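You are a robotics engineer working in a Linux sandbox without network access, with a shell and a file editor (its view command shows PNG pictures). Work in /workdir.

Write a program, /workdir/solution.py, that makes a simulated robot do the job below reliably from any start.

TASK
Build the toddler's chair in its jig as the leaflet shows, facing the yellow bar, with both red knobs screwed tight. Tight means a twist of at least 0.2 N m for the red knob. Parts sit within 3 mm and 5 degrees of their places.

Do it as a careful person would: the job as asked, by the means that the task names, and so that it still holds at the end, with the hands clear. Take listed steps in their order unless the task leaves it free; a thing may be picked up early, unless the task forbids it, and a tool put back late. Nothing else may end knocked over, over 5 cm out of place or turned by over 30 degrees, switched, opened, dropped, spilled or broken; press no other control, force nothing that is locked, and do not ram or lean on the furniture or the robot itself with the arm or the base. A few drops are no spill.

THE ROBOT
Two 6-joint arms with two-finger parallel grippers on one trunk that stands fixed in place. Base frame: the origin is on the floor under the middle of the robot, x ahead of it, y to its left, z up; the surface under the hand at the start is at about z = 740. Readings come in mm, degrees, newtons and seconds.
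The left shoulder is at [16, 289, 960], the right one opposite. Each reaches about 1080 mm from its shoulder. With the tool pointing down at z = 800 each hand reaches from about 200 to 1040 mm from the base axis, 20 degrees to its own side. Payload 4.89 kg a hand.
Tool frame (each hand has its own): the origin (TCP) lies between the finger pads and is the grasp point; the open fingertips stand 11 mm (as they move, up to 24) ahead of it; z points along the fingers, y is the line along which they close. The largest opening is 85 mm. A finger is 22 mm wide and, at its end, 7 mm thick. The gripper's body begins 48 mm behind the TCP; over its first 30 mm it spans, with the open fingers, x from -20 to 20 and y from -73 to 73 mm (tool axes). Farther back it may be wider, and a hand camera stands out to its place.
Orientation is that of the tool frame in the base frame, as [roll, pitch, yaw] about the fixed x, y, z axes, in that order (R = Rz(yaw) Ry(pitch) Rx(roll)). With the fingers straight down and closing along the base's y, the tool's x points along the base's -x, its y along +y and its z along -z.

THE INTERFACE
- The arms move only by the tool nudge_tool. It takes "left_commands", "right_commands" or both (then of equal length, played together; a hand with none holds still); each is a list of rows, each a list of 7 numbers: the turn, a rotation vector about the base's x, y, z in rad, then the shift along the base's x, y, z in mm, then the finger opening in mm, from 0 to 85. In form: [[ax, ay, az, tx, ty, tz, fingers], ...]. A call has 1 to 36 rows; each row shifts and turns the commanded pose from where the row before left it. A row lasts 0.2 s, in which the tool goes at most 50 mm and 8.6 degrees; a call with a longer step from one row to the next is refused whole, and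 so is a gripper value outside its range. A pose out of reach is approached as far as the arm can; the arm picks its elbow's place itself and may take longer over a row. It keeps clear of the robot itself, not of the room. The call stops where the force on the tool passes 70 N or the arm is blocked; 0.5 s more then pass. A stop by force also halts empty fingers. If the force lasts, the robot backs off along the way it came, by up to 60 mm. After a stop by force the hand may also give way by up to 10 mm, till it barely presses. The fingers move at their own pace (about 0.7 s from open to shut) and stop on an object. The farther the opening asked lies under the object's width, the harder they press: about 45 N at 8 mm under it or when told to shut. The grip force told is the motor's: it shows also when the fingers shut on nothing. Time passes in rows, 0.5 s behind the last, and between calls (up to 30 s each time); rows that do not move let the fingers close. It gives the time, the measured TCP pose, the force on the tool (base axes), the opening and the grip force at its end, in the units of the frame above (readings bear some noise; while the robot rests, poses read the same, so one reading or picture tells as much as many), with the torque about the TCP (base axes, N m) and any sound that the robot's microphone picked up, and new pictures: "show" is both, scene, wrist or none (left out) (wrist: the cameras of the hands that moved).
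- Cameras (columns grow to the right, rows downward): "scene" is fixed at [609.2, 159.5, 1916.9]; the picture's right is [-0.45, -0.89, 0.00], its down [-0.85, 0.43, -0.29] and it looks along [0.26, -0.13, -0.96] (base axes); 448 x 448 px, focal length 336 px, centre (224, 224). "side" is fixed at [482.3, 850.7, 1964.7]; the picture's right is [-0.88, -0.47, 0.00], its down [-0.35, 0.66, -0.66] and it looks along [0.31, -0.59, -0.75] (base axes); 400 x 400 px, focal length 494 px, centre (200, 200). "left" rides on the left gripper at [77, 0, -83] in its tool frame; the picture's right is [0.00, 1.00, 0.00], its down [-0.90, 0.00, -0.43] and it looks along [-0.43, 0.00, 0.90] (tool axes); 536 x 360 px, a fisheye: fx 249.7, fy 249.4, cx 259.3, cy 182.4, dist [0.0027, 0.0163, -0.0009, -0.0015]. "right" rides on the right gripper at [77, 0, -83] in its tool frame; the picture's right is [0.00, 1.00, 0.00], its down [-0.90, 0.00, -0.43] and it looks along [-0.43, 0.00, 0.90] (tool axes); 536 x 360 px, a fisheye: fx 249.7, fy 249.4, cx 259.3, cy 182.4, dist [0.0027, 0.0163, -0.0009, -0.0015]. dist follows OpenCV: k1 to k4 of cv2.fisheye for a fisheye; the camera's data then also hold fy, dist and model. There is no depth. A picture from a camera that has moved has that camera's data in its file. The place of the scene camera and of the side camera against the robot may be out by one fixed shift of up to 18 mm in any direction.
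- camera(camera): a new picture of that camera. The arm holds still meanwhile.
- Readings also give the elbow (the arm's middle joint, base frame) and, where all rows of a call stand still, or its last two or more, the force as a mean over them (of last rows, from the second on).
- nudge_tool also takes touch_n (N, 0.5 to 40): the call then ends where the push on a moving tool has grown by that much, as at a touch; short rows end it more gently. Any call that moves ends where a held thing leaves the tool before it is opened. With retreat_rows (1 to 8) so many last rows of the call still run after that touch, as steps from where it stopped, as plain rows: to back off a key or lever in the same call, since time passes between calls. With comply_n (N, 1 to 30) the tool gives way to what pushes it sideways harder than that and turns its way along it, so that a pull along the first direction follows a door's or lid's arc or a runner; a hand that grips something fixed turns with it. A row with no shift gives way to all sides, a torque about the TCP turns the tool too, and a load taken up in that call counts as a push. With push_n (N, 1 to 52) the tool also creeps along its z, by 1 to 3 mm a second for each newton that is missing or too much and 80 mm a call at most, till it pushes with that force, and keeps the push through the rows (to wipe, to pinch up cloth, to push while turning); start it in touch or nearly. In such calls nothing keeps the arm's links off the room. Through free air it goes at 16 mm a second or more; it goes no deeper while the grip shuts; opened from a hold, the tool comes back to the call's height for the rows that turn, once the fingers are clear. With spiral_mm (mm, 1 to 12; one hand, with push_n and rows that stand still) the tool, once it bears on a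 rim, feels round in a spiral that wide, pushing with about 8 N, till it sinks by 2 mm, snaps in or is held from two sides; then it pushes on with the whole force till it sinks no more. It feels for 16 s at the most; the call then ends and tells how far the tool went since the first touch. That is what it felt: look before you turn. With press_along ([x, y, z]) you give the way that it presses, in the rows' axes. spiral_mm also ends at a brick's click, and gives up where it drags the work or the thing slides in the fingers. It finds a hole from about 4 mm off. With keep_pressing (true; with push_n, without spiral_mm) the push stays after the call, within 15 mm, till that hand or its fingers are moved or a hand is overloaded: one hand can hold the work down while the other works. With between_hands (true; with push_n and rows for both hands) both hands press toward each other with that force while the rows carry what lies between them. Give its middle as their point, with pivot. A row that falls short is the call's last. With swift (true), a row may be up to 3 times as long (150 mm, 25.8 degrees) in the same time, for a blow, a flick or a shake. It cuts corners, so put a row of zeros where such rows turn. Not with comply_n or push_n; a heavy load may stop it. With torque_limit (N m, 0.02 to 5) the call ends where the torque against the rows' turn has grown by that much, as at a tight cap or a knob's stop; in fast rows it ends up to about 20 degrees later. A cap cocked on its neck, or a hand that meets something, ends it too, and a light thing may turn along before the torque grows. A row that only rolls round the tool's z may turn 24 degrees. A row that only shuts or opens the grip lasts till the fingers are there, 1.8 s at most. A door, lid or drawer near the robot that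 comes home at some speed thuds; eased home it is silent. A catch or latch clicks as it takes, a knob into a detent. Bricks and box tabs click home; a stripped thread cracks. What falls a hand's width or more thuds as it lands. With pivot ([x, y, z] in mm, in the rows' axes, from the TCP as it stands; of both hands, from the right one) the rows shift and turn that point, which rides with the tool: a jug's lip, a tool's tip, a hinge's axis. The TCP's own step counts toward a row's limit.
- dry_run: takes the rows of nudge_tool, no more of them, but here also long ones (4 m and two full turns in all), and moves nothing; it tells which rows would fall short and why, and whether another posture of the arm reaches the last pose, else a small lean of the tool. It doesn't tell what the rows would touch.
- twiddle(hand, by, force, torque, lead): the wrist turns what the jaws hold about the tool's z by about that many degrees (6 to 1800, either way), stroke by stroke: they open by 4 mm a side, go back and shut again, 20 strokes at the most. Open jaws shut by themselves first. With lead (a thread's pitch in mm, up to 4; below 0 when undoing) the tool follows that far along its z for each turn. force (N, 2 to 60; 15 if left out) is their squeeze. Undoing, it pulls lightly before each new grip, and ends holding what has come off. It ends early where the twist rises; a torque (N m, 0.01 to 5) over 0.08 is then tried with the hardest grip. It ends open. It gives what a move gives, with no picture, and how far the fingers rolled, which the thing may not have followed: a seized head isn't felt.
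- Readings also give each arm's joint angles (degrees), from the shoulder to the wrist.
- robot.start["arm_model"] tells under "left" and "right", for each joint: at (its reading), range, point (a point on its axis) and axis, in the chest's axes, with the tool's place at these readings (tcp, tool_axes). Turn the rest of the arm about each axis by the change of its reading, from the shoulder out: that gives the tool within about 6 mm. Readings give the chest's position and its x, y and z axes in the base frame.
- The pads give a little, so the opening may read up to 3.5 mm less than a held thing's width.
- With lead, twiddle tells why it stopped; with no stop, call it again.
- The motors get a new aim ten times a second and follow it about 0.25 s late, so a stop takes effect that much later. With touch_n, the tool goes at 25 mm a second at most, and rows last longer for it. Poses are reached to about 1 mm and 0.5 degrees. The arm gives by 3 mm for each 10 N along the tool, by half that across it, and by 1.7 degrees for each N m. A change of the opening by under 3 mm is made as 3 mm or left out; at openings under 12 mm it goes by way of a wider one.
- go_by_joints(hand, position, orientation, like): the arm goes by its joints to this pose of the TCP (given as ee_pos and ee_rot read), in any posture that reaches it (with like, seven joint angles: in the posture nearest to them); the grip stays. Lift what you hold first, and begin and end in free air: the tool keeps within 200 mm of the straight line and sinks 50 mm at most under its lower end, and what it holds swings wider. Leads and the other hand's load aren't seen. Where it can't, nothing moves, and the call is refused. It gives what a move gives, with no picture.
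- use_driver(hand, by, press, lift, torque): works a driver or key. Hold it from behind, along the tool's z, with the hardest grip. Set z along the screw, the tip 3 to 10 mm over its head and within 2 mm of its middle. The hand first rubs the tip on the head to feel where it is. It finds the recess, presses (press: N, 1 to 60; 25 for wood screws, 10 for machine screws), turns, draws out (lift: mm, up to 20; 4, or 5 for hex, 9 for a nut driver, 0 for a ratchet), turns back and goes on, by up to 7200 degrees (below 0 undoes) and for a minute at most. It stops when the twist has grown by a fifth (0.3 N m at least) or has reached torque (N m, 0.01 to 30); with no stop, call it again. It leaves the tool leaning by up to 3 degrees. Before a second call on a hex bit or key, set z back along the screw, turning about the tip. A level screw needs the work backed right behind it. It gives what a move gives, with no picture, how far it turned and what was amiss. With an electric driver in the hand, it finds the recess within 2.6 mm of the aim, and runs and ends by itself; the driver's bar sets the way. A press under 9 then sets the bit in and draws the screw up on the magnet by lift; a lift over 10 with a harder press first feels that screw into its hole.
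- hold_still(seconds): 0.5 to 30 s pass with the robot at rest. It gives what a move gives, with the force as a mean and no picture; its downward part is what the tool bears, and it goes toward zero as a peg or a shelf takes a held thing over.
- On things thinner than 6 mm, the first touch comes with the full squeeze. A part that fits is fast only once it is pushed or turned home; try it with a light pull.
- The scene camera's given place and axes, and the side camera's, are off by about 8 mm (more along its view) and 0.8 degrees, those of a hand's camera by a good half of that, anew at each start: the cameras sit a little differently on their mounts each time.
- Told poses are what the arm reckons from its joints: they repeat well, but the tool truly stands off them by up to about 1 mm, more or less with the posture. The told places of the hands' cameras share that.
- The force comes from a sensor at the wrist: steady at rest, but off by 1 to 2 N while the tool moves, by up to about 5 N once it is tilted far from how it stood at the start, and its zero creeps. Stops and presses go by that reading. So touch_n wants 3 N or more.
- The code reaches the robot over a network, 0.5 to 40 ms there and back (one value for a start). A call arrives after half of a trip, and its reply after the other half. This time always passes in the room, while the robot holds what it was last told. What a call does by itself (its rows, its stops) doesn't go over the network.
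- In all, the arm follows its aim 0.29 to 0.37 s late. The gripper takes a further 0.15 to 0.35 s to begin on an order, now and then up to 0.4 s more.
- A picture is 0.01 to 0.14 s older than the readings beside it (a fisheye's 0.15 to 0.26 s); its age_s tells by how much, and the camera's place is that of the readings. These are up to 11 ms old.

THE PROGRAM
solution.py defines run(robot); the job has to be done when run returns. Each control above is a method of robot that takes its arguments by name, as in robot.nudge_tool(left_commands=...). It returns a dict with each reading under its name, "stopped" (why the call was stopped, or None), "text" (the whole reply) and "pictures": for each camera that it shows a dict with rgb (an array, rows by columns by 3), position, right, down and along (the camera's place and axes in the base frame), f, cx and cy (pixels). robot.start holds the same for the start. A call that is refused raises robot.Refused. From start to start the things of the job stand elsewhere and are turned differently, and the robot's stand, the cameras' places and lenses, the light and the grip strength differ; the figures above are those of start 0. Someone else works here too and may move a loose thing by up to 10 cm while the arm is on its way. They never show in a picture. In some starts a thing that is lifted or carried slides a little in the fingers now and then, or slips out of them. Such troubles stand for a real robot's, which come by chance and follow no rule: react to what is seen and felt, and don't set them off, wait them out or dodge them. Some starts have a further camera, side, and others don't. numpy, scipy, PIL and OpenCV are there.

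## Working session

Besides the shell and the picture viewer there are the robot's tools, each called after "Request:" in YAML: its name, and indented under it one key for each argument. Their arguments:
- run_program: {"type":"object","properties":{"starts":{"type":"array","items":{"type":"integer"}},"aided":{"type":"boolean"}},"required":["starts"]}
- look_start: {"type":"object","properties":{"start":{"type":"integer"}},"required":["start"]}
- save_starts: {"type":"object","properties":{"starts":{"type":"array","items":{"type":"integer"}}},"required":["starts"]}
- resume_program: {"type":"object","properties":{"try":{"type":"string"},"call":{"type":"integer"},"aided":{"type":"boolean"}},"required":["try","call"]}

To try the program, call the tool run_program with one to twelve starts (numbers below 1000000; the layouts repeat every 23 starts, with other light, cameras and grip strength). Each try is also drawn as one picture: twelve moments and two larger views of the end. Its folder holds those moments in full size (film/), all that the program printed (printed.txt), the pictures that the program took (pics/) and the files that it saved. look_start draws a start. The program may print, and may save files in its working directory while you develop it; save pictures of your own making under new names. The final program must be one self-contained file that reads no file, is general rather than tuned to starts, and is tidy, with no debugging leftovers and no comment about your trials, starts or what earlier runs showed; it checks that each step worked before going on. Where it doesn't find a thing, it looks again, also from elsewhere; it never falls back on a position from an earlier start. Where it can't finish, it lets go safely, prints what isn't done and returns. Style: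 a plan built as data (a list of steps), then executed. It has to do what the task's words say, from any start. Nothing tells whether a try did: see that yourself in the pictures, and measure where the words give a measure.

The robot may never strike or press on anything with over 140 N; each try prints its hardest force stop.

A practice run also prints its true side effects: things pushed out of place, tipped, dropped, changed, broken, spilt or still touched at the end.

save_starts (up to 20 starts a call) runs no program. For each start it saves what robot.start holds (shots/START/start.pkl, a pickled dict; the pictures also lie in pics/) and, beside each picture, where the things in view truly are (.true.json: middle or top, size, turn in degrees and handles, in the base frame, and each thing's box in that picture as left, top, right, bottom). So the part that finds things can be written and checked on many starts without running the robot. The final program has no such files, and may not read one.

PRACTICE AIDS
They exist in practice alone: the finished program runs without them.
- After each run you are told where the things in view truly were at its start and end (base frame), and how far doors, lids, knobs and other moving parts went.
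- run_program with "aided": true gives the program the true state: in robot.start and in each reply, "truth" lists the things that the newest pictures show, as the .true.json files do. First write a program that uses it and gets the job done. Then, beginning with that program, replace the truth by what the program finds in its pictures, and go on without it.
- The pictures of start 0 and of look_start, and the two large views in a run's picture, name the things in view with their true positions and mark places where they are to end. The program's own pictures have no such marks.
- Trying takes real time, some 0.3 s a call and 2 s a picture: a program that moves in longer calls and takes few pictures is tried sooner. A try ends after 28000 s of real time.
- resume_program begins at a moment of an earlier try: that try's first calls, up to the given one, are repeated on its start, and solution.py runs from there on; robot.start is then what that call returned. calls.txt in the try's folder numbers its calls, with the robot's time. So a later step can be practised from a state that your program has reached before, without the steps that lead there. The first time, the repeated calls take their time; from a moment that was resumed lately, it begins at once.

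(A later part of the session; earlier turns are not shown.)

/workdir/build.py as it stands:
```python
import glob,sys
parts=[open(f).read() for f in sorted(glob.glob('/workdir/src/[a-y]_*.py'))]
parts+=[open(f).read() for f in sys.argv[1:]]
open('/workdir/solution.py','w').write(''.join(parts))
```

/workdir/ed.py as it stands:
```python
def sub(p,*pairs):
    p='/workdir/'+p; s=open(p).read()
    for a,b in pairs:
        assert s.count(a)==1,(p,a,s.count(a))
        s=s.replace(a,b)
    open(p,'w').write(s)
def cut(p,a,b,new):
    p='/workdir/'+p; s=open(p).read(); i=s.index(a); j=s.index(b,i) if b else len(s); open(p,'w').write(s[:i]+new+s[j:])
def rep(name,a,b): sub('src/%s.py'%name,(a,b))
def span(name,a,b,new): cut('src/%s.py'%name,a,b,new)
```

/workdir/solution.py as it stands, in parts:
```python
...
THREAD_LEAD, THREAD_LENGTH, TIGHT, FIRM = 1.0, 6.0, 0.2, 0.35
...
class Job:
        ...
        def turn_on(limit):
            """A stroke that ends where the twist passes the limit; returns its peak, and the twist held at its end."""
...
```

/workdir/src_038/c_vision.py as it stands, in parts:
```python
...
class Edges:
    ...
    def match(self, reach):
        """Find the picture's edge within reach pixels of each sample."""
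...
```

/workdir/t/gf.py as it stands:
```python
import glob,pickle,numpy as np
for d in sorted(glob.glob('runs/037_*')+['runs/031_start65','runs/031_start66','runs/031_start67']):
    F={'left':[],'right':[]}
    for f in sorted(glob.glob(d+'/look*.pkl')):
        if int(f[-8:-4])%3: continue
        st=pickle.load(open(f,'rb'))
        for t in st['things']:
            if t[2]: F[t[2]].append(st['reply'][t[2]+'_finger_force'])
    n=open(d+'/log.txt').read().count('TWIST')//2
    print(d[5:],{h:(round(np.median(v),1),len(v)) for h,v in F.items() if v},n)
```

```bash
cd /workdir && cp solution_038.txt solution.py; ./py t/kn2.py 'runs/041_*'; sed -i "s/glob.glob('runs\/037_\*')+\[.*\])/glob.glob('runs\/041_*'))/" t/gf.py; ./py t/gf.py; grep -il "crack" runs/041_*/log.txt; for d in runs/041_*; do echo $d; awk '/^STEP tighten/{printf "\n  "} /TWIST/{n++; if(n%2) a=$2; else printf "%.2f ", a-$2}' $d/log.txt; echo; done
```

```text
  26 max 0.24 last 0.16 n 11 041_start410 l
  26 max 0.26 last 0.03 n  9 041_start409 r
  27 max 0.31 last 0.12 n  7 041_start413 l
  27 max 0.32 last 0.12 n 10 041_start406 r
  28 max 0.28 last 0.15 n  8 041_start414 r
  29 max 0.26 last 0.19 n 13 041_start415 l
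  29 max 0.28 last 0.18 n  7 041_start409 l
  30 max 0.28 last 0.07 n 15 041_start413 l
  31 max 0.26 last 0.12 n 11 041_start407 r
  33 max 0.26 last 0.22 n 11 041_start404 l
  33 max 0.29 last 0.22 n  7 041_start407 l
  34 max 0.22 last 0.10 n 24 041_start410 l
  34 max 0.23 last 0.22 n 13 041_start411 r
  34 max 0.24 last 0.12 n 15 041_start415 r
  34 max 0.26 last 0.23 n 11 041_start414 l
  34 max 0.27 last 0.18 n  8 041_start408 l
  35 max 0.33 last 0.24 n  9 041_start411 l
  37 max 0.27 last 0.23 n 12 041_start404 r
  39 max 0.35 last 0.31 n 11 041_start408 l
  41 max 0.20 last 0.19 n 21 041_start406 l
  41 max 0.28 last 0.20 n  9 041_start406 l
  41 max 0.33 last 0.31 n  8 041_start405 l
  42 max 0.41 last 0.28 n 10 041_start412 l
  43 max 0.37 last 0.33 n  7 041_start405 r
  45 max 0.44 last 0.36 n 10 041_start412 r
041_start404 {'left': (np.float64(29.7), 5), 'right': (np.float64(29.8), 5)} 23
041_start405 {'left': (np.float64(35.0), 2), 'right': (np.float64(34.7), 15)} 15
041_start406 {'left': (np.float64(22.8), 2), 'right': (np.float64(22.8), 10)} 40
041_start407 {'left': (np.float64(25.8), 6), 'right': (np.float64(25.8), 5)} 18
041_start408 {'left': (np.float64(30.7), 9), 'right': (np.float64(30.8), 8)} 19
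041_start409 {'left': (np.float64(24.7), 5), 'right': (np.float64(24.8), 6)} 16
041_start410 {'left': (np.float64(20.8), 6), 'right': (np.float64(20.9), 7)} 35
041_start411 {'left': (np.float64(31.6), 3), 'right': (np.float64(31.8), 4)} 22
041_start412 {'left': (np.float64(41.0), 5), 'right': (np.float64(40.7), 10)} 20
041_start413 {'left': (np.float64(21.8), 12), 'right': (np.float64(21.7), 4)} 22
041_start414 {'left': (np.float64(25.8), 6), 'right': (np.float64(25.9), 9)} 19
041_start415 {'left': (np.float64(22.1), 4), 'right': (np.float64(21.7), 5)} 28
runs/041_start404

  0.02 0.03 0.12 0.24 0.20 0.20 0.22 0.26 0.20 0.25 0.22 
  0.03 0.02 0.02 0.21 0.23 0.20 0.21 0.20 0.24 0.27 0.25 0.23 
runs/041_start405

  0.04 0.06 0.01 0.22 0.33 0.25 0.30 0.31 
  0.03 0.00 0.04 0.32 0.37 0.32 0.33 
runs/041_start406

  0.02 0.01 0.04 0.11 0.17 0.16 0.18 0.18 0.18 0.11 0.18 0.20 0.15 0.18 0.17 0.20 0.14 0.19 0.16 0.19 0.19 
  0.20 0.22 0.19 0.20 0.21 0.28 0.20 0.18 0.20 
  0.03 -0.04 0.03 0.11 0.02 0.15 0.32 0.07 0.16 0.12 
runs/041_start407

  -0.00 0.01 0.08 0.29 0.12 0.13 0.22 
  0.02 0.02 0.06 0.14 0.19 0.09 0.08 0.26 0.12 0.09 0.12 
runs/041_start408

  0.03 0.02 0.11 0.24 0.27 0.25 0.22 0.18 
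  0.01 -0.05 0.01 0.18 0.25 0.25 0.23 0.35 0.18 0.31 0.31 
runs/041_start409

  0.02 0.05 0.10 0.26 0.28 0.18 0.18 
  0.02 0.03 0.01 0.14 0.15 0.26 0.06 0.02 0.03 
runs/041_start410

  0.01 0.01 0.10 0.21 0.22 0.24 0.13 0.24 0.17 0.20 0.16 
  0.01 0.06 0.04 0.12 0.10 0.08 0.16 0.10 0.18 0.18 0.18 0.07 0.08 0.21 0.19 0.21 0.20 0.09 0.08 0.13 0.22 0.06 0.12 0.10 
runs/041_start411

  0.00 0.03 0.07 0.19 0.17 0.26 0.33 0.20 0.24 
  0.04 0.01 0.02 0.18 0.20 0.23 0.20 0.22 0.21 0.22 0.05 0.07 0.22 
runs/041_start412

  0.03 0.03 0.01 0.19 0.23 0.25 0.32 0.32 0.41 0.28 
  0.03 0.05 -0.00 0.11 0.18 0.23 0.30 0.36 0.44 0.36 
runs/041_start413

  0.02 0.02 0.06 0.31 0.08 0.11 0.12 
  0.01 0.08 0.03 0.12 0.17 0.13 0.22 0.13 0.19 0.15 0.10 0.28 0.05 0.09 0.07 
runs/041_start414

  0.00 -0.01 0.01 0.16 0.22 0.24 0.24 0.26 0.25 0.20 0.23 
  0.02 0.04 -0.04 0.08 0.28 0.15 0.04 0.15 
runs/041_start415

  0.05 0.04 0.03 0.08 0.26 0.17 0.12 0.10 0.10 0.26 0.18 0.20 0.19 
  0.02 0.02 0.03 0.14 0.18 0.13 0.16 0.23 0.20 0.17 0.16 0.24 0.16 0.16 0.12 
```

```bash
cd /workdir && cat > t/kn3.py <<'E'
import re,glob,sys,numpy as np
pat=re.compile(r'\s+#\d+ \d+s (\w) (\d+) .*?\[\s*([-\d.]+)\s+([-\d.]+)\s+([-\d.]+)\s*\] rpy\[\s*([-\d.]+)\s+([-\d.]+)\s+([-\d.]+)\s*\].* F (\[.*?\]) T (\[.*?\]) g ([\d.]+)')
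for d in sorted(glob.glob('runs/041_*')):
    txt=open(d+'/log.txt').read().split('STEP tighten')[1:]
    for part in txt:
        part=part.split('STEP')[0]; R=[]
        for l in part.split('\n'):
            m=pat.match(l)
            if m: R.append((int(m[2]),np.array([float(m[k]) for k in(3,4,5)]),float(m[8]),np.array(eval(m[9])),np.array(eval(m[10])),float(m[11])))
        shut=[r for r in R if r[5]<28 and r[0]==3]
        if not shut: continue
        P=np.array([r[1][:2] for r in shut]); Y=np.radians([r[2] for r in shut]); A=np.r_[np.c_[np.ones(len(Y)),0*Y,np.cos(Y)],np.c_[0*Y,np.ones(len(Y)),np.sin(Y)]]
        c=np.linalg.lstsq(A,P.T.ravel(),rcond=None)[0]; ax=np.r_[c[:2],0]
        tw=lambda r:r[4][2]+np.cross(r[1]-ax,r[3])[2]/1000
        idle={};peaks=[];cur=None
        for r in R:
            k=round(r[2]/15)%24
            if r[5]>30:
                if r[0]<=3 and r[1][2]<1118: idle[k]=tw(r)
                if cur is not None: peaks.append(cur); cur=None
            elif r[0]==3 and k in idle: cur=max(cur or 0,tw(r)-idle[k])
        print(d[9:],len(set(round(r[2]/15)%24 for r in shut)),' '.join('%2.0f'%(100*p) for p in peaks))
E
./py t/kn3.py
```

```text
start404 8 17 10 16 39 27 30 33 26 41 37 41
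start404 7 10  6  9 31 37 27 25 25 29 36 35 36
start405 7 15 17 12 26 55 38 46 38
start405 8  5  1  9 40 49 51 44
start406 7  8  9 13 23 29 32 28 24 21 23 23 21 21 23 28 15 18 20 22 23 24
start406 8 28 24 23 25 28 30 23 25 21
start406 8 10 17 11 40 21 19 34 29 31 38
start407 8  6  9 12 30 33 26 28
start407 7  7  8 14 22 28 24 24 26 34 32 26
start408 8 15 14 18 36 37 41 41 31
start408 7 16 17 10 27 27 36 39 38 32 41 37
start409 8 23 23 19 41 41 35 31
start409 7 11 13 13 27 28 40 31 30 28
start410 8 20 16 15 28 30 28 25 32 24 28 28
start410 7 17 13 18 24 29 25 26 24 21 30 26 20 23 26 22 23 22 22 25 26 26 23 23 27
start411 8 18 17 17 29 32 46 32 31 34
start411 7 10 10  8 22 29 34 23 34 29 29 25 26 36
start412 8 13 10 11 32 32 33 42 40 48 44
start412 7 21 13 14 32 41 41 35 49 56 50
start413 8 10 13 13 43 33 32 34
start413 7  8  8 11 17 30 29 28 24 28 21 22 30 36 19 22
start414 7  6  8  5 21 25 30 27 29 27 28 25
start414 7 10  8  7 24 34 29 31 24
start415 7  9 12 14 22 28 29 29 28 26 29 27 26 28
start415 8  8  8  5 22 22 21 26 31 25 21 21 23 20 24 23
```

```bash
cd /workdir && for s in 409 413; do echo == $s; grep -n -B14 -A3 "MISHAP" runs/041_start$s/log.txt | cut -c1-230; done
```

```text
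== 409
199-    #139 337s r 1  [ 559.2 -479.5 1119.6] rpy[179.9  10.2 179.8] dev [0.  0.1 0. ] [0. 0. 0.] F [0.4, -0.7, 0.6] T [0.07, 0.09, 0.01] g 85.2  
200-    #140 338s l 1  [638.  123.3 892.9] rpy[-179.8  -59.8  -59.9] dev [-0.1  0.1  0. ] [0. 0. 0.] F [1.5, -2.2, 2.2] T [0.37, 0.19, 0.01] g 52.1  
201-    #141 344s l 24  [ 649.6 -146.8  999.4] rpy[-153.    26.7 -149.8] dev [-0.4 -0.2 -0.6] [-0.15  0.43 -0.1 ] F [1.7, -2.7, -0.3] T [0.31, 0.11, 0.19] g 52.1  
202-    #142 349s l 24  [ 660.1 -147.   905.8] rpy[179.8   0.2  94.3] dev [ 0.  -0.4  0.2] [-0.18 -0.21  0.12] F [-1.9, -0.9, 0.2] T [0.14, -0.28, 0.01] g 52.1  
203-    look0143 ('left',)
204-  sight side 0.99 [ 1.3 -0.2  0. ] true [663.0, -171.0, 748.0] tilt 0 err [0. 0. 0.] lean 0
205-    #144 355s l 21 {'touch_n': 7} [ 661.8 -146.9  825.8] rpy[-179.7    0.    94.4] dev [ 0.4 -0.2  0.2] [-0.02  0.3   0.18] F [-1.3, -1.2, -0.2] T [0.16, -0.2, 0.0] g 52.1  
206-    look0145 ('left',)
207-  sight side 0.98 [ 0.1 -0.7  0. ] true [663.0, -171.0, 748.0] tilt 0 err [ 0. -0.  0.] lean 0
208-    #146 357s l 3  [ 662.5 -147.1  805.9] rpy[-179.8    0.    94.4] dev [1.  0.3 0.3] [-0.01  0.2   0.21] F [-1.5, -1.1, 0.8] T [0.14, -0.21, 0.01] g 52.1  
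209-    #147 360s l 11 {'touch_n': 7} [ 661.9 -147.2  765.1] rpy[180.    0.1  94. ] dev [ 0.4  0.2 -0.5] [-0.1  -0.01 -0.19] F [-1.1, -1.2, 0.9] T [0.17, -0.17, 0.01] g 52.1  
210-    #148 362s l 1  [ 661.9 -147.3  765.2] rpy[180.    0.1  94. ] dev [ 0.4  0.1 -0.4] [-0.1  -0.01 -0.19] F [-1.0, -0.9, 0.8] T [0.13, -0.16, 0.01] g 0.0  
211-    #149 364s l 1  [ 661.9 -147.3  765.2] rpy[180.    0.1  94. ] dev [ 0.4  0.1 -0.4] [-0.1  -0.01 -0.19] F [-1.2, -0.9, 0.7] T [0.13, -0.19, 0.02] g 52.1  
212-    #150 365s l 4  [ 661.7 -147.   825.4] rpy[180.    0.1  94. ] dev [ 0.2  0.4 -0.2] [-0.1  -0.01 -0.19] F [-1.4, -0.1, 0.0] T [0.01, -0.21, 0.0] g 52.1  
213:MISHAP the fingers missed the side
214-STEP clear the hands call 150 real 445 cpu 69 cams ['[ 3.  -0.4  2.4] rpy[0.2 0.2 0.4]', '[3.3 4.2 4.3] rpy[0.  0.2 0.6]']
215-    #152 374s l 26  [ 560.   480.3 1119.9] rpy[179.8   9.9 179.7] dev [ 0.   0.3 -0.1] [ 0.2   0.1  -0.27] F [-1.2, -2.0, 0.1] T [0.28, -0.22, 0.04] g 52.1  
216-    #153 376s l 1  [ 560.   480.3 1119.9] rpy[179.8   9.9 179.7] dev [0. 0. 0.] [0. 0. 0.] F [-1.3, -2.2, 0.3] T [0.31, -0.22, 0.05] g 85.2  
== 413
218-    #154 383s r 1  [ 560.1 -479.1 1119.8] rpy[180.   10.2 179.9] dev [0. 0. 0.] [0. 0. 0.] F [-0.1, -0.5, 0.4] T [0.07, -0.01, 0.01] g 85.2  
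219-    #155 384s l 1  [626.4 152.6 841.6] rpy[179.9 -60.2 -40. ] dev [0.  0.  0.1] [ 0.04 -0.03 -0.01] F [-2.5, -1.0, 0.9] T [0.14, -0.08, 0.31] g 52.0  
220-    #156 391s l 31  [ 650.1 -130.6 1000.1] rpy[180.   29.8 179.9] dev [0.1 0.3 0.1] [ 0.   0.2 -0.1] F [-2.2, -0.5, 0.3] T [0.06, -0.25, 0.03] g 52.0  
221-    #157 394s l 13  [ 709.1 -130.8  905.3] rpy[179.8   0.2 133.5] dev [-0.6  0.1 -0.3] [-0.01 -0.28  0.21] F [-0.1, -0.1, 0.4] T [0.04, -0.03, 0.0] g 52.0  
222-    look0158 ('left',)
223-  sight side 0.99 [0.5 0.5 0. ] true [727.0, -149.0, 748.0] tilt 0 err [-0.  1.  0.] lean 0
224-    #159 400s l 20 {'touch_n': 7} [ 711.7 -131.1  825.5] rpy[-180.    -0.1  133.2] dev [ 1.5 -0.6 -0.1] [ 0.07  0.07 -0.15] F [-0.3, -0.6, 0.3] T [0.12, -0.05, 0.0] g 52.0  
225-    look0160 ('left',)
226-  sight side 0.99 [ 0.2 -0.3  0. ] true [727.0, -149.0, 748.0] tilt 0 err [-0.  1.  0.] lean 0
227-    #161 402s l 3  [ 711.6 -131.   806. ] rpy[-180.    -0.1  133.2] dev [ 1.2 -0.3  0.4] [ 0.07  0.07 -0.12] F [0.1, -0.6, 1.0] T [0.12, 0.0, 0.0] g 52.0  
228-    #162 405s l 11 {'touch_n': 7} [ 710.5 -130.9  764.6] rpy[-180.    -0.1  133.2] dev [ 0.1 -0.2 -1. ] [ 0.07  0.07 -0.12] F [-0.4, -0.5, 1.0] T [0.11, -0.08, 0.02] g 52.0  
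229-    #163 407s l 1  [ 710.4 -131.1  764.6] rpy[-179.9    0.   133.2] dev [ 0.  -0.4 -1. ] [-0.07  0.07 -0.12] F [0.3, -0.4, 0.6] T [0.08, 0.03, 0.01] g 0.0  
230-    #164 409s l 1  [ 710.4 -131.1  764.6] rpy[-179.9    0.   133.2] dev [ 0.  -0.4 -1. ] [-0.07  0.07 -0.12] F [0.1, -0.5, 0.8] T [0.09, 0.01, 0.02] g 52.4  
231-    #165 410s l 4  [ 710.2 -130.7  824.7] rpy[-179.9    0.   133.2] dev [-0.2  0.  -0.9] [-0.07  0.07 -0.12] F [0.0, -0.2, 0.1] T [0.05, -0.01, 0.01] g 52.4  
232:MISHAP the fingers missed the side
233-STEP clear the hands call 165 real 490 cpu 76 cams ['[-0.8  4.8  1.9] rpy[-0.   0.6  0.3]', '[-4.4 -2.9 -3.6] rpy[ 0.3 -0.   0.4]']
234-    #167 420s l 26  [ 560.5  479.5 1120.6] rpy[-179.8   10.1 -179.9] dev [ 0.5 -0.5  0.6] [-0.2  -0.1   0.07] F [-1.0, -0.9, 0.4] T [0.13, -0.14, 0.01] g 52.4  
235-    #168 421s l 1  [ 560.5  479.4 1120.6] rpy[-179.8   10.1 -179.9] dev [ 0.  -0.1  0. ] [0. 0. 0.] F [-0.5, -0.8, 0.1] T [0.11, -0.07, 0.01] g 85.2  
```

```bash
cd /workdir && for s in 404; do echo == $s; grep -n -B12 -A1 "MISHAP" runs/041_start$s/log.txt | cut -c1-230;  grep -n "INSPECTED\|search\|take " runs/041_start$s/log.txt | tail -14| cut -c1-230; done; grep -n -B4 -A1 "MISHAP" runs/041_start406/log.txt | head -8 | cut -c1-200;  grep -n "search" runs/041_start406/log.txt | tail -2 | cut -c1-200
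```

```text
== 404
499-    #387 904s r 1  [ 559.5 -480.  1120.5] rpy[180.    9.9 179.8] dev [0. 0. 0.] [0. 0. 0.] F [-0.1, -0.1, -0.6] T [0.03, -0.02, -0.04] g 84.8  
500-    #388 906s l 1  [ 808.9  112.2 1023.1] rpy[179.9 -59.9 -60.1] dev [0.  0.1 0. ] [0. 0. 0.] F [1.2, -0.3, -0.8] T [0.01, 0.0, -0.05] g 40.0  
501-    #389 909s l 13  [917.9 331.  845.5] rpy[-179.9  -55.1  -60. ] dev [-0.  -0.1 -0.2] [-0.06 -0.1   0.1 ] F [1.5, -1.0, -1.3] T [0.02, 0.0, -0.04] g 40.0  
502-    look0390 ('left',)
503-  sight rail 0.98 [-0.2 -0.8  0. ] true [986.0, 214.0, 757.0] tilt 0 err [-1. -0.  0.] lean 0
504-    #391 915s l 21 {'touch_n': 7} [949.3 274.3 799.2] rpy[-179.9  -55.1  -60. ] dev [-1.1  0.7 -0.6] [-0.06 -0.1   0.03] F [1.7, -1.2, -0.5] T [0.12, 0.08, -0.06] g 39.7  
505-    look0392 ('left',)
506-  sight rail 0.97 [-0.1  0.5  0. ] true [986.0, 214.0, 757.0] tilt 0 err [-1.  0.  0.] lean 0
507-    #393 917s l 3  [956.9 260.6 787.5] rpy[-179.9  -55.1  -60. ] dev [-1.6  0.7 -0.8] [-0.06 -0.1   0.  ] F [1.5, -0.5, -0.7] T [0.04, 0.04, -0.05] g 39.7  
508-    #394 920s l 11 {'touch_n': 7} [975.  232.1 765.7] rpy[-179.9  -55.1  -60. ] dev [0.1 0.5 0.3] [-0.06 -0.1   0.  ] F [0.9, -1.1, -0.9] T [0.07, 0.01, 0.04] g 39.7  
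509-    #395 921s l 1  [975.  232.  765.8] rpy[179.7 -54.7 -59.6] dev [0.1 0.4 0.4] [0.17 0.3  0.07] F [1.9, -2.1, 0.9] T [0.1, 0.06, -0.07] g 24.0  
510-    #396 923s l 7  [974.7 232.  815.7] rpy[179.6 -54.7 -59.6] dev [-0.2  0.4  0.3] [ 0.14  0.35 -0.01] F [1.5, -0.8, -2.8] T [0.01, -0.02, -0.07] g 24.0  
511:MISHAP the part slipped out of the fingers
512-STEP clear the hands call 396 real 907 cpu 128 cams ['[-4.9 -2.4 -1.9] rpy[ 0.4  0.1 -0.1]', '[-0.6  0.3  6.9] rpy[-0.5  0.3 -0.2]']
--
562-  take rail left plain score 3.4 [988.6 220.9 740.3] rpy[  0.1   0.  121.2]  way [-0.42  0.7   0.57] goal [ 899.5   50.2 1046. ] rpy[ 0.  0. 90.]
563-    #430 1018s l 1  [ 560.5  480.4 1119.9] rpy[180.   10.  179.8] dev [0.1 0.  0. ] [0. 0. 0.] F [1.3, -0.9, -0.4] T [0.16, 0.16, 0.0] g 39.7  
564-    #431 1024s l 27  [918.5 335.1 845.9] rpy[179.4 -54.8 -58.5] dev [-0.6 -0.9 -0.1] [ 0.05  0.3  -0.23] F [1.4, 0.3, -1.1] T [-0.07, 0.0, -0.12] g 39.7  
565-    look0432 ('left',)
566-  sight rail 0.98 [-0.3 -0.   0. ] true [989.0, 221.0, 757.0] tilt 0 err [-1. -0.  0.] lean 0
567-    #433 1030s l 20 {'touch_n': 7} [952.6 279.9 799.8] rpy[179.8 -55.2 -58.4] dev [-0.1  0.  -0.3] [-0.17 -0.1   0.2 ] F [1.4, -0.3, -0.4] T [0.05, 0.05, -0.07] g 39.7  
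568-    look0434 ('left',)
569-  sight rail 0.99 [-0.1  0.2  0. ] true [989.0, 221.0, 757.0] tilt 0 err [-1.  0.  0.] lean 0
570-    #435 1032s l 3  [961.2 265.4 788.5] rpy[179.9 -55.2 -58.5] dev [ 0.1 -0.7 -0.1] [-0.14 -0.15  0.17] F [1.6, -0.8, -1.1] T [0.05, 0.02, -0.06] g 39.7  
571-    #436 1034s l 10 {'touch_n': 7} [978.3 238.5 765.5] rpy[-179.7  -55.   -59.3] dev [ 0.3  0.5 -0.2] [ 0.15 -0.24 -0.3 ] F [1.5, -0.9, -1.5] T [0.02, 0.0, -0.03] g 39.7  
572-    #437 1036s l 1  [978.2 238.4 765.5] rpy[-179.6  -54.9  -59.4] dev [ 0.2  0.4 -0.2] [ 0.27 -0.24 -0.32] F [2.2, -1.1, 0.3] T [-0.2, -0.04, -0.19] g 24.3  
573-    #438 1038s l 7  [978.6 238.3 815.5] rpy[-179.7  -54.9  -59.4] dev [ 0.6  0.3 -0.2] [ 0.24 -0.19 -0.4 ] F [1.3, -1.2, -2.2] T [0.11, 0.02, -0.04] g 24.3  
574:MISHAP the part slipped out of the fingers
575-STEP clear the hands call 438 real 1002 cpu 156 cams ['[-4.9 -2.4 -1.9] rpy[ 0.4  0.1 -0.1]', '[-0.6  0.3  6.9] rpy[-0.5  0.3 -0.2]']
336:  take spindle right plain score 6.9 [ 914.6 -379.5  747. ] rpy[0. 0. 0.]  way [-0.74 -0.2   0.64] goal [899.5  98.2 881. ] rpy[ 0.  0. -0.]
369:  take spindle right plain score 6.8 [ 914.8 -317.5  747. ] rpy[0. 0. 0.]  way [-0.38 -0.66  0.64] goal [899.5  50.2 881. ] rpy[ 0.  0. 15.]
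402:  take spindle right plain score 6.8 [ 914.8 -255.4  747. ] rpy[0. 0. 0.]  way [-0.38 -0.66  0.64] goal [899.4   2.2 881. ] rpy[ 0.  0. 15.]
432:  take post left plain score 6.0 [ 914.7 -117.9  747. ] rpy[ 0.   0.  -7.3]  way [-0.76  0.1   0.64] goal [899.5 146.2 881. ] rpy[ 0.  0. -0.]
464:  take post right plain score 6.4 [ 915.4 -184.6  747. ] rpy[ 0.   0.  -2.5]  way [-0.77  0.03  0.64] goal [899.4 -45.8 881. ] rpy[ 0.  0. -0.]
497:  take rail left plain score 3.8 [985.1 214.7 740. ] rpy[  0.   0. 120.]  way [-0.41  0.71  0.57] goal [ 899.5   50.2 1046. ] rpy[ 0.  0. 90.]
549:  search rail [988. 221. 740.] rpy[  0.    0.  121.2] true [989.0, 221.0, 757.0] tilt 0 err [-1. -0.  0.] lean 0
558:  INSPECTED rail True [988.6 220.9 740.3] rpy[  0.1   0.  121.2] true [989.0, 221.0, 757.0] tilt 0 err [-0. -0.  0.] lean 0
562:  take rail left plain score 3.4 [988.6 220.9 740.3] rpy[  0.1   0.  121.2]  way [-0.42  0.7   0.57] goal [ 899.5   50.2 1046. ] rpy[ 0.  0. 90.]
611:  search rail [987.8 220.4 740. ] rpy[  0.    0.  121.1] true [989.0, 220.0, 757.0] tilt 0 err [-1.  0.  0.] lean 0
621:  INSPECTED rail True [988.8 220.4 740.1] rpy[ -0.   -0.  121.1] true [989.0, 220.0, 757.0] tilt 0 err [-0.  0.  0.] lean 0
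625:  take rail left plain score 3.0 [988.8 220.4 740.1] rpy[ -0.   -0.  121.1]  way [-0.42  0.7   0.57] goal [ 899.5   50.2 1046. ] rpy[ 0.  0. 90.]
655:  take knob right plain score 6.1 [ 851.3 -368.   762. ] rpy[0. 0. 0.]  way [-0.77 -0.21  0.6 ] goal [ 899.5  146.2 1086. ] rpy[ 0.  0. 15.]
687:  take knob right plain score 6.3 [ 782.6 -381.4  762. ] rpy[0. 0. 0.]  way [-0.77 -0.21  0.6 ] goal [ 899.4  -45.8 1086. ] rpy[-0.  0. -0.]
281-    #209 505s l 8  [630.4   6.8 884.9] rpy[179.8   2.8  89.9] dev [ 0.3  0.2 -0.4] [-0.  -0.1  0. ] F [0.0, -0.2, -1.0] T [0.03, -0.01, -0.01] g 40.3  
282-    #210 509s l 15  [597.1 292.4 823.1] rpy[116.2  -0.3  90. ] dev [-0.8  0.  -0.2] [0.3  0.2  0.08] F [-1.3, -6.8, -2.5] T [0.42, -0.48, 0.88] g 40.3  
283-    look0211 ('left',)
284-  sight seat 0.31 [-16.9   4.5  -0. ] true [790.0, 290.0, 770.0] tilt 0 err [-17.   7.  -0.] lean 0
285:MISHAP the seat is not where it was
286-STEP clear the hands call 211 real 609 cpu 88 cams ['[-1.2 -3.8  1.8] rpy[-0.1 -0.3  0.3]', '[ 0.3 -1.8 -4.8] rpy[-0.4  0.1 -0.3]']
--
956-  TWIST 0.856
53:  search knob [ 851.9 -411.8  762. ] rpy[ 0.  0. -0.] true [853.0, -413.0, 774.0] tilt 0 err [-1.  1.  0.] lean 0
326:  search seat [733.  294.6 762. ] rpy[0.  0.  3.2] true [734.0, 293.0, 770.0] tilt 0 err [-1.  2.  0.] lean 0
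```

```bash
cd /workdir && cp -r src src_041 && cat > /tmp/e1.py <<'E'
from ed import rep
rep('i_job','''        for _ in range(3):
            turn_on(FIRM)
''','''        for _ in range(8):
            if turn_on(FIRM)[1] > FIRM:
                break
''')
rep('i_job','TIGHT, FIRM = 1.0, 6.0, 0.2, 0.35','TIGHT, FIRM = 1.0, 6.0, 0.2, 0.3')
rep('i_job','range(4000 // (15','range(5000 // (15')
rep('i_job','Some firm strokes follow, as far as the grip allows.','Further strokes then make it firm, as far as the grip allows.')
E
PYTHONPATH=/workdir python /tmp/e1.py && python build.py && python lint.py 120 | grep -v "unused local"; cp solution.py solution_042.txt; sed -n '/def tighten/,/^# ----/p' solution.py; grep -n "truth\|open(\|pickle" solution.py; sed -n 1,30p solution.py
```

```text
    def tighten(self, place):
        """Turn a knob stroke by stroke, in small steps near the end of its thread, till it is tight.

        The twist has to pass the mark by a margin, which shrinks where the fingers keep slipping round the knob.
        Further strokes then make it firm, as far as the grip allows.
        """
        if place in self.tight:
            return
        knob, cell, opening = self.built[place], self.cell, grasps_of("knob")[0].opening
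        seated = moved(self.home(place), -THREAD_LENGTH * UP)
        hand, stations, ways = self.stroke(knob, seated)
        self.park(other(hand))
        self.travel(hand, moved(knob.pose @ stations[-1], STANDOFF * ways[-1]), opening)
        view, = cell.look(hand)
        fit([view], self.marks(place), {view.offsets[hand]: TOOL_SPREADS}, self.things, (5, 3))
        knob.pose = moved(knob.pose, (apply(view.tools[hand] @ inverse(view.tool(hand)), self.home(place)[:3, 3])
                                      - knob.pose[:3, 3]) * (1, 1, 0))
        cell.glide(hand, moved(knob.pose @ stations[-1], 40 * ways[-1]))
        self.advance(hand, knob.pose @ stations[-1], ways[-1])

        def swing(poses, lead=0.0):
            """Go through the poses, sinking with the thread; returns the twist on the tool at the last."""
            path = []
            for pose in poses:
                knob.pose[2, 3] = max(knob.pose[2, 3] - lead * 15 / 360, seated[2, 3])
                path += list(between(path[-1] if path else cell.aims[hand], knob.pose @ pose, (0.5, 1)))
            cell.play(hand, path + path[-1:])
            return cell.twist_about(hand, knob.pose[:3, 3])

        def turn_on(limit):
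            """A stroke that ends where the twist passes the limit; returns its peak, and the twist held at its end."""
            cell.grip(hand, 10)
            if cell.gap(hand) < 23:
                cell.grip(hand, opening)
                raise Mishap("the fingers missed the knob")
            is_near, peak = (knob.pose - seated)[2, 3] <= 1.3, 0.0
            pace, readings = (1, 5) if is_near else (len(stations) - 1, 1)
            for k in range(pace, len(stations), pace):
                peak = max(peak, swing(stations[k + 1 - pace:k + 1], THREAD_LEAD) - idle[k])
                if peak > limit:
                    break
            held = cell.twist_about(hand, knob.pose[:3, 3], readings)
            cell.grip(hand, opening)
            cell.settle(hand)
            idle[k] = cell.twist_about(hand, knob.pose[:3, 3], readings)
            held -= idle[k]
            swing(stations[k - 1::-1])
            return peak, held if is_near else 0.0

        idle, margin = [swing([station]) for station in stations[::-1]][::-1], 0.08
        for _ in range(5000 // (15 * (len(stations) - 1))):
            highest, lasting = turn_on(TIGHT + margin)
            if lasting > TIGHT + margin:
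                break
            if highest > TIGHT:
                margin = max(margin - 0.01, 0.02)
        else:
            raise Mishap("the knob does not get tight")
        for _ in range(8):
            if turn_on(FIRM)[1] > FIRM:
                break
        self.tight.add(place)
        cell.glide(hand, moved(cell.tool(hand), STANDOFF * ways[0]), 0.5)


# ---------------------------------------------------------------------------
"""Builds the toddler's chair in its jig.

The hands' cameras find the parts by fitting their known shapes to the pictures. One hand carries each part to its
place while the other watches it go in. The plan at the end of this file lists the steps.
"""
import collections
import contextlib
import copy
import functools
import itertools
import math

import cv2
import numpy as np
from scipy.ndimage import map_coordinates
from scipy.sparse.csgraph import dijkstra
from scipy.spatial.transform import Rotation

# ---------------------------------------------------------------------------
# Poses (4 x 4 matrices, millimetres and degrees)
# ---------------------------------------------------------------------------

HANDS = ("left", "right")
UP = np.array([0.0, 0.0, 1.0])


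def frame(position=(0, 0, 0), axes=None):
    pose = np.eye(4)
    pose[:3, 3] = position
    if axes is not None:
```

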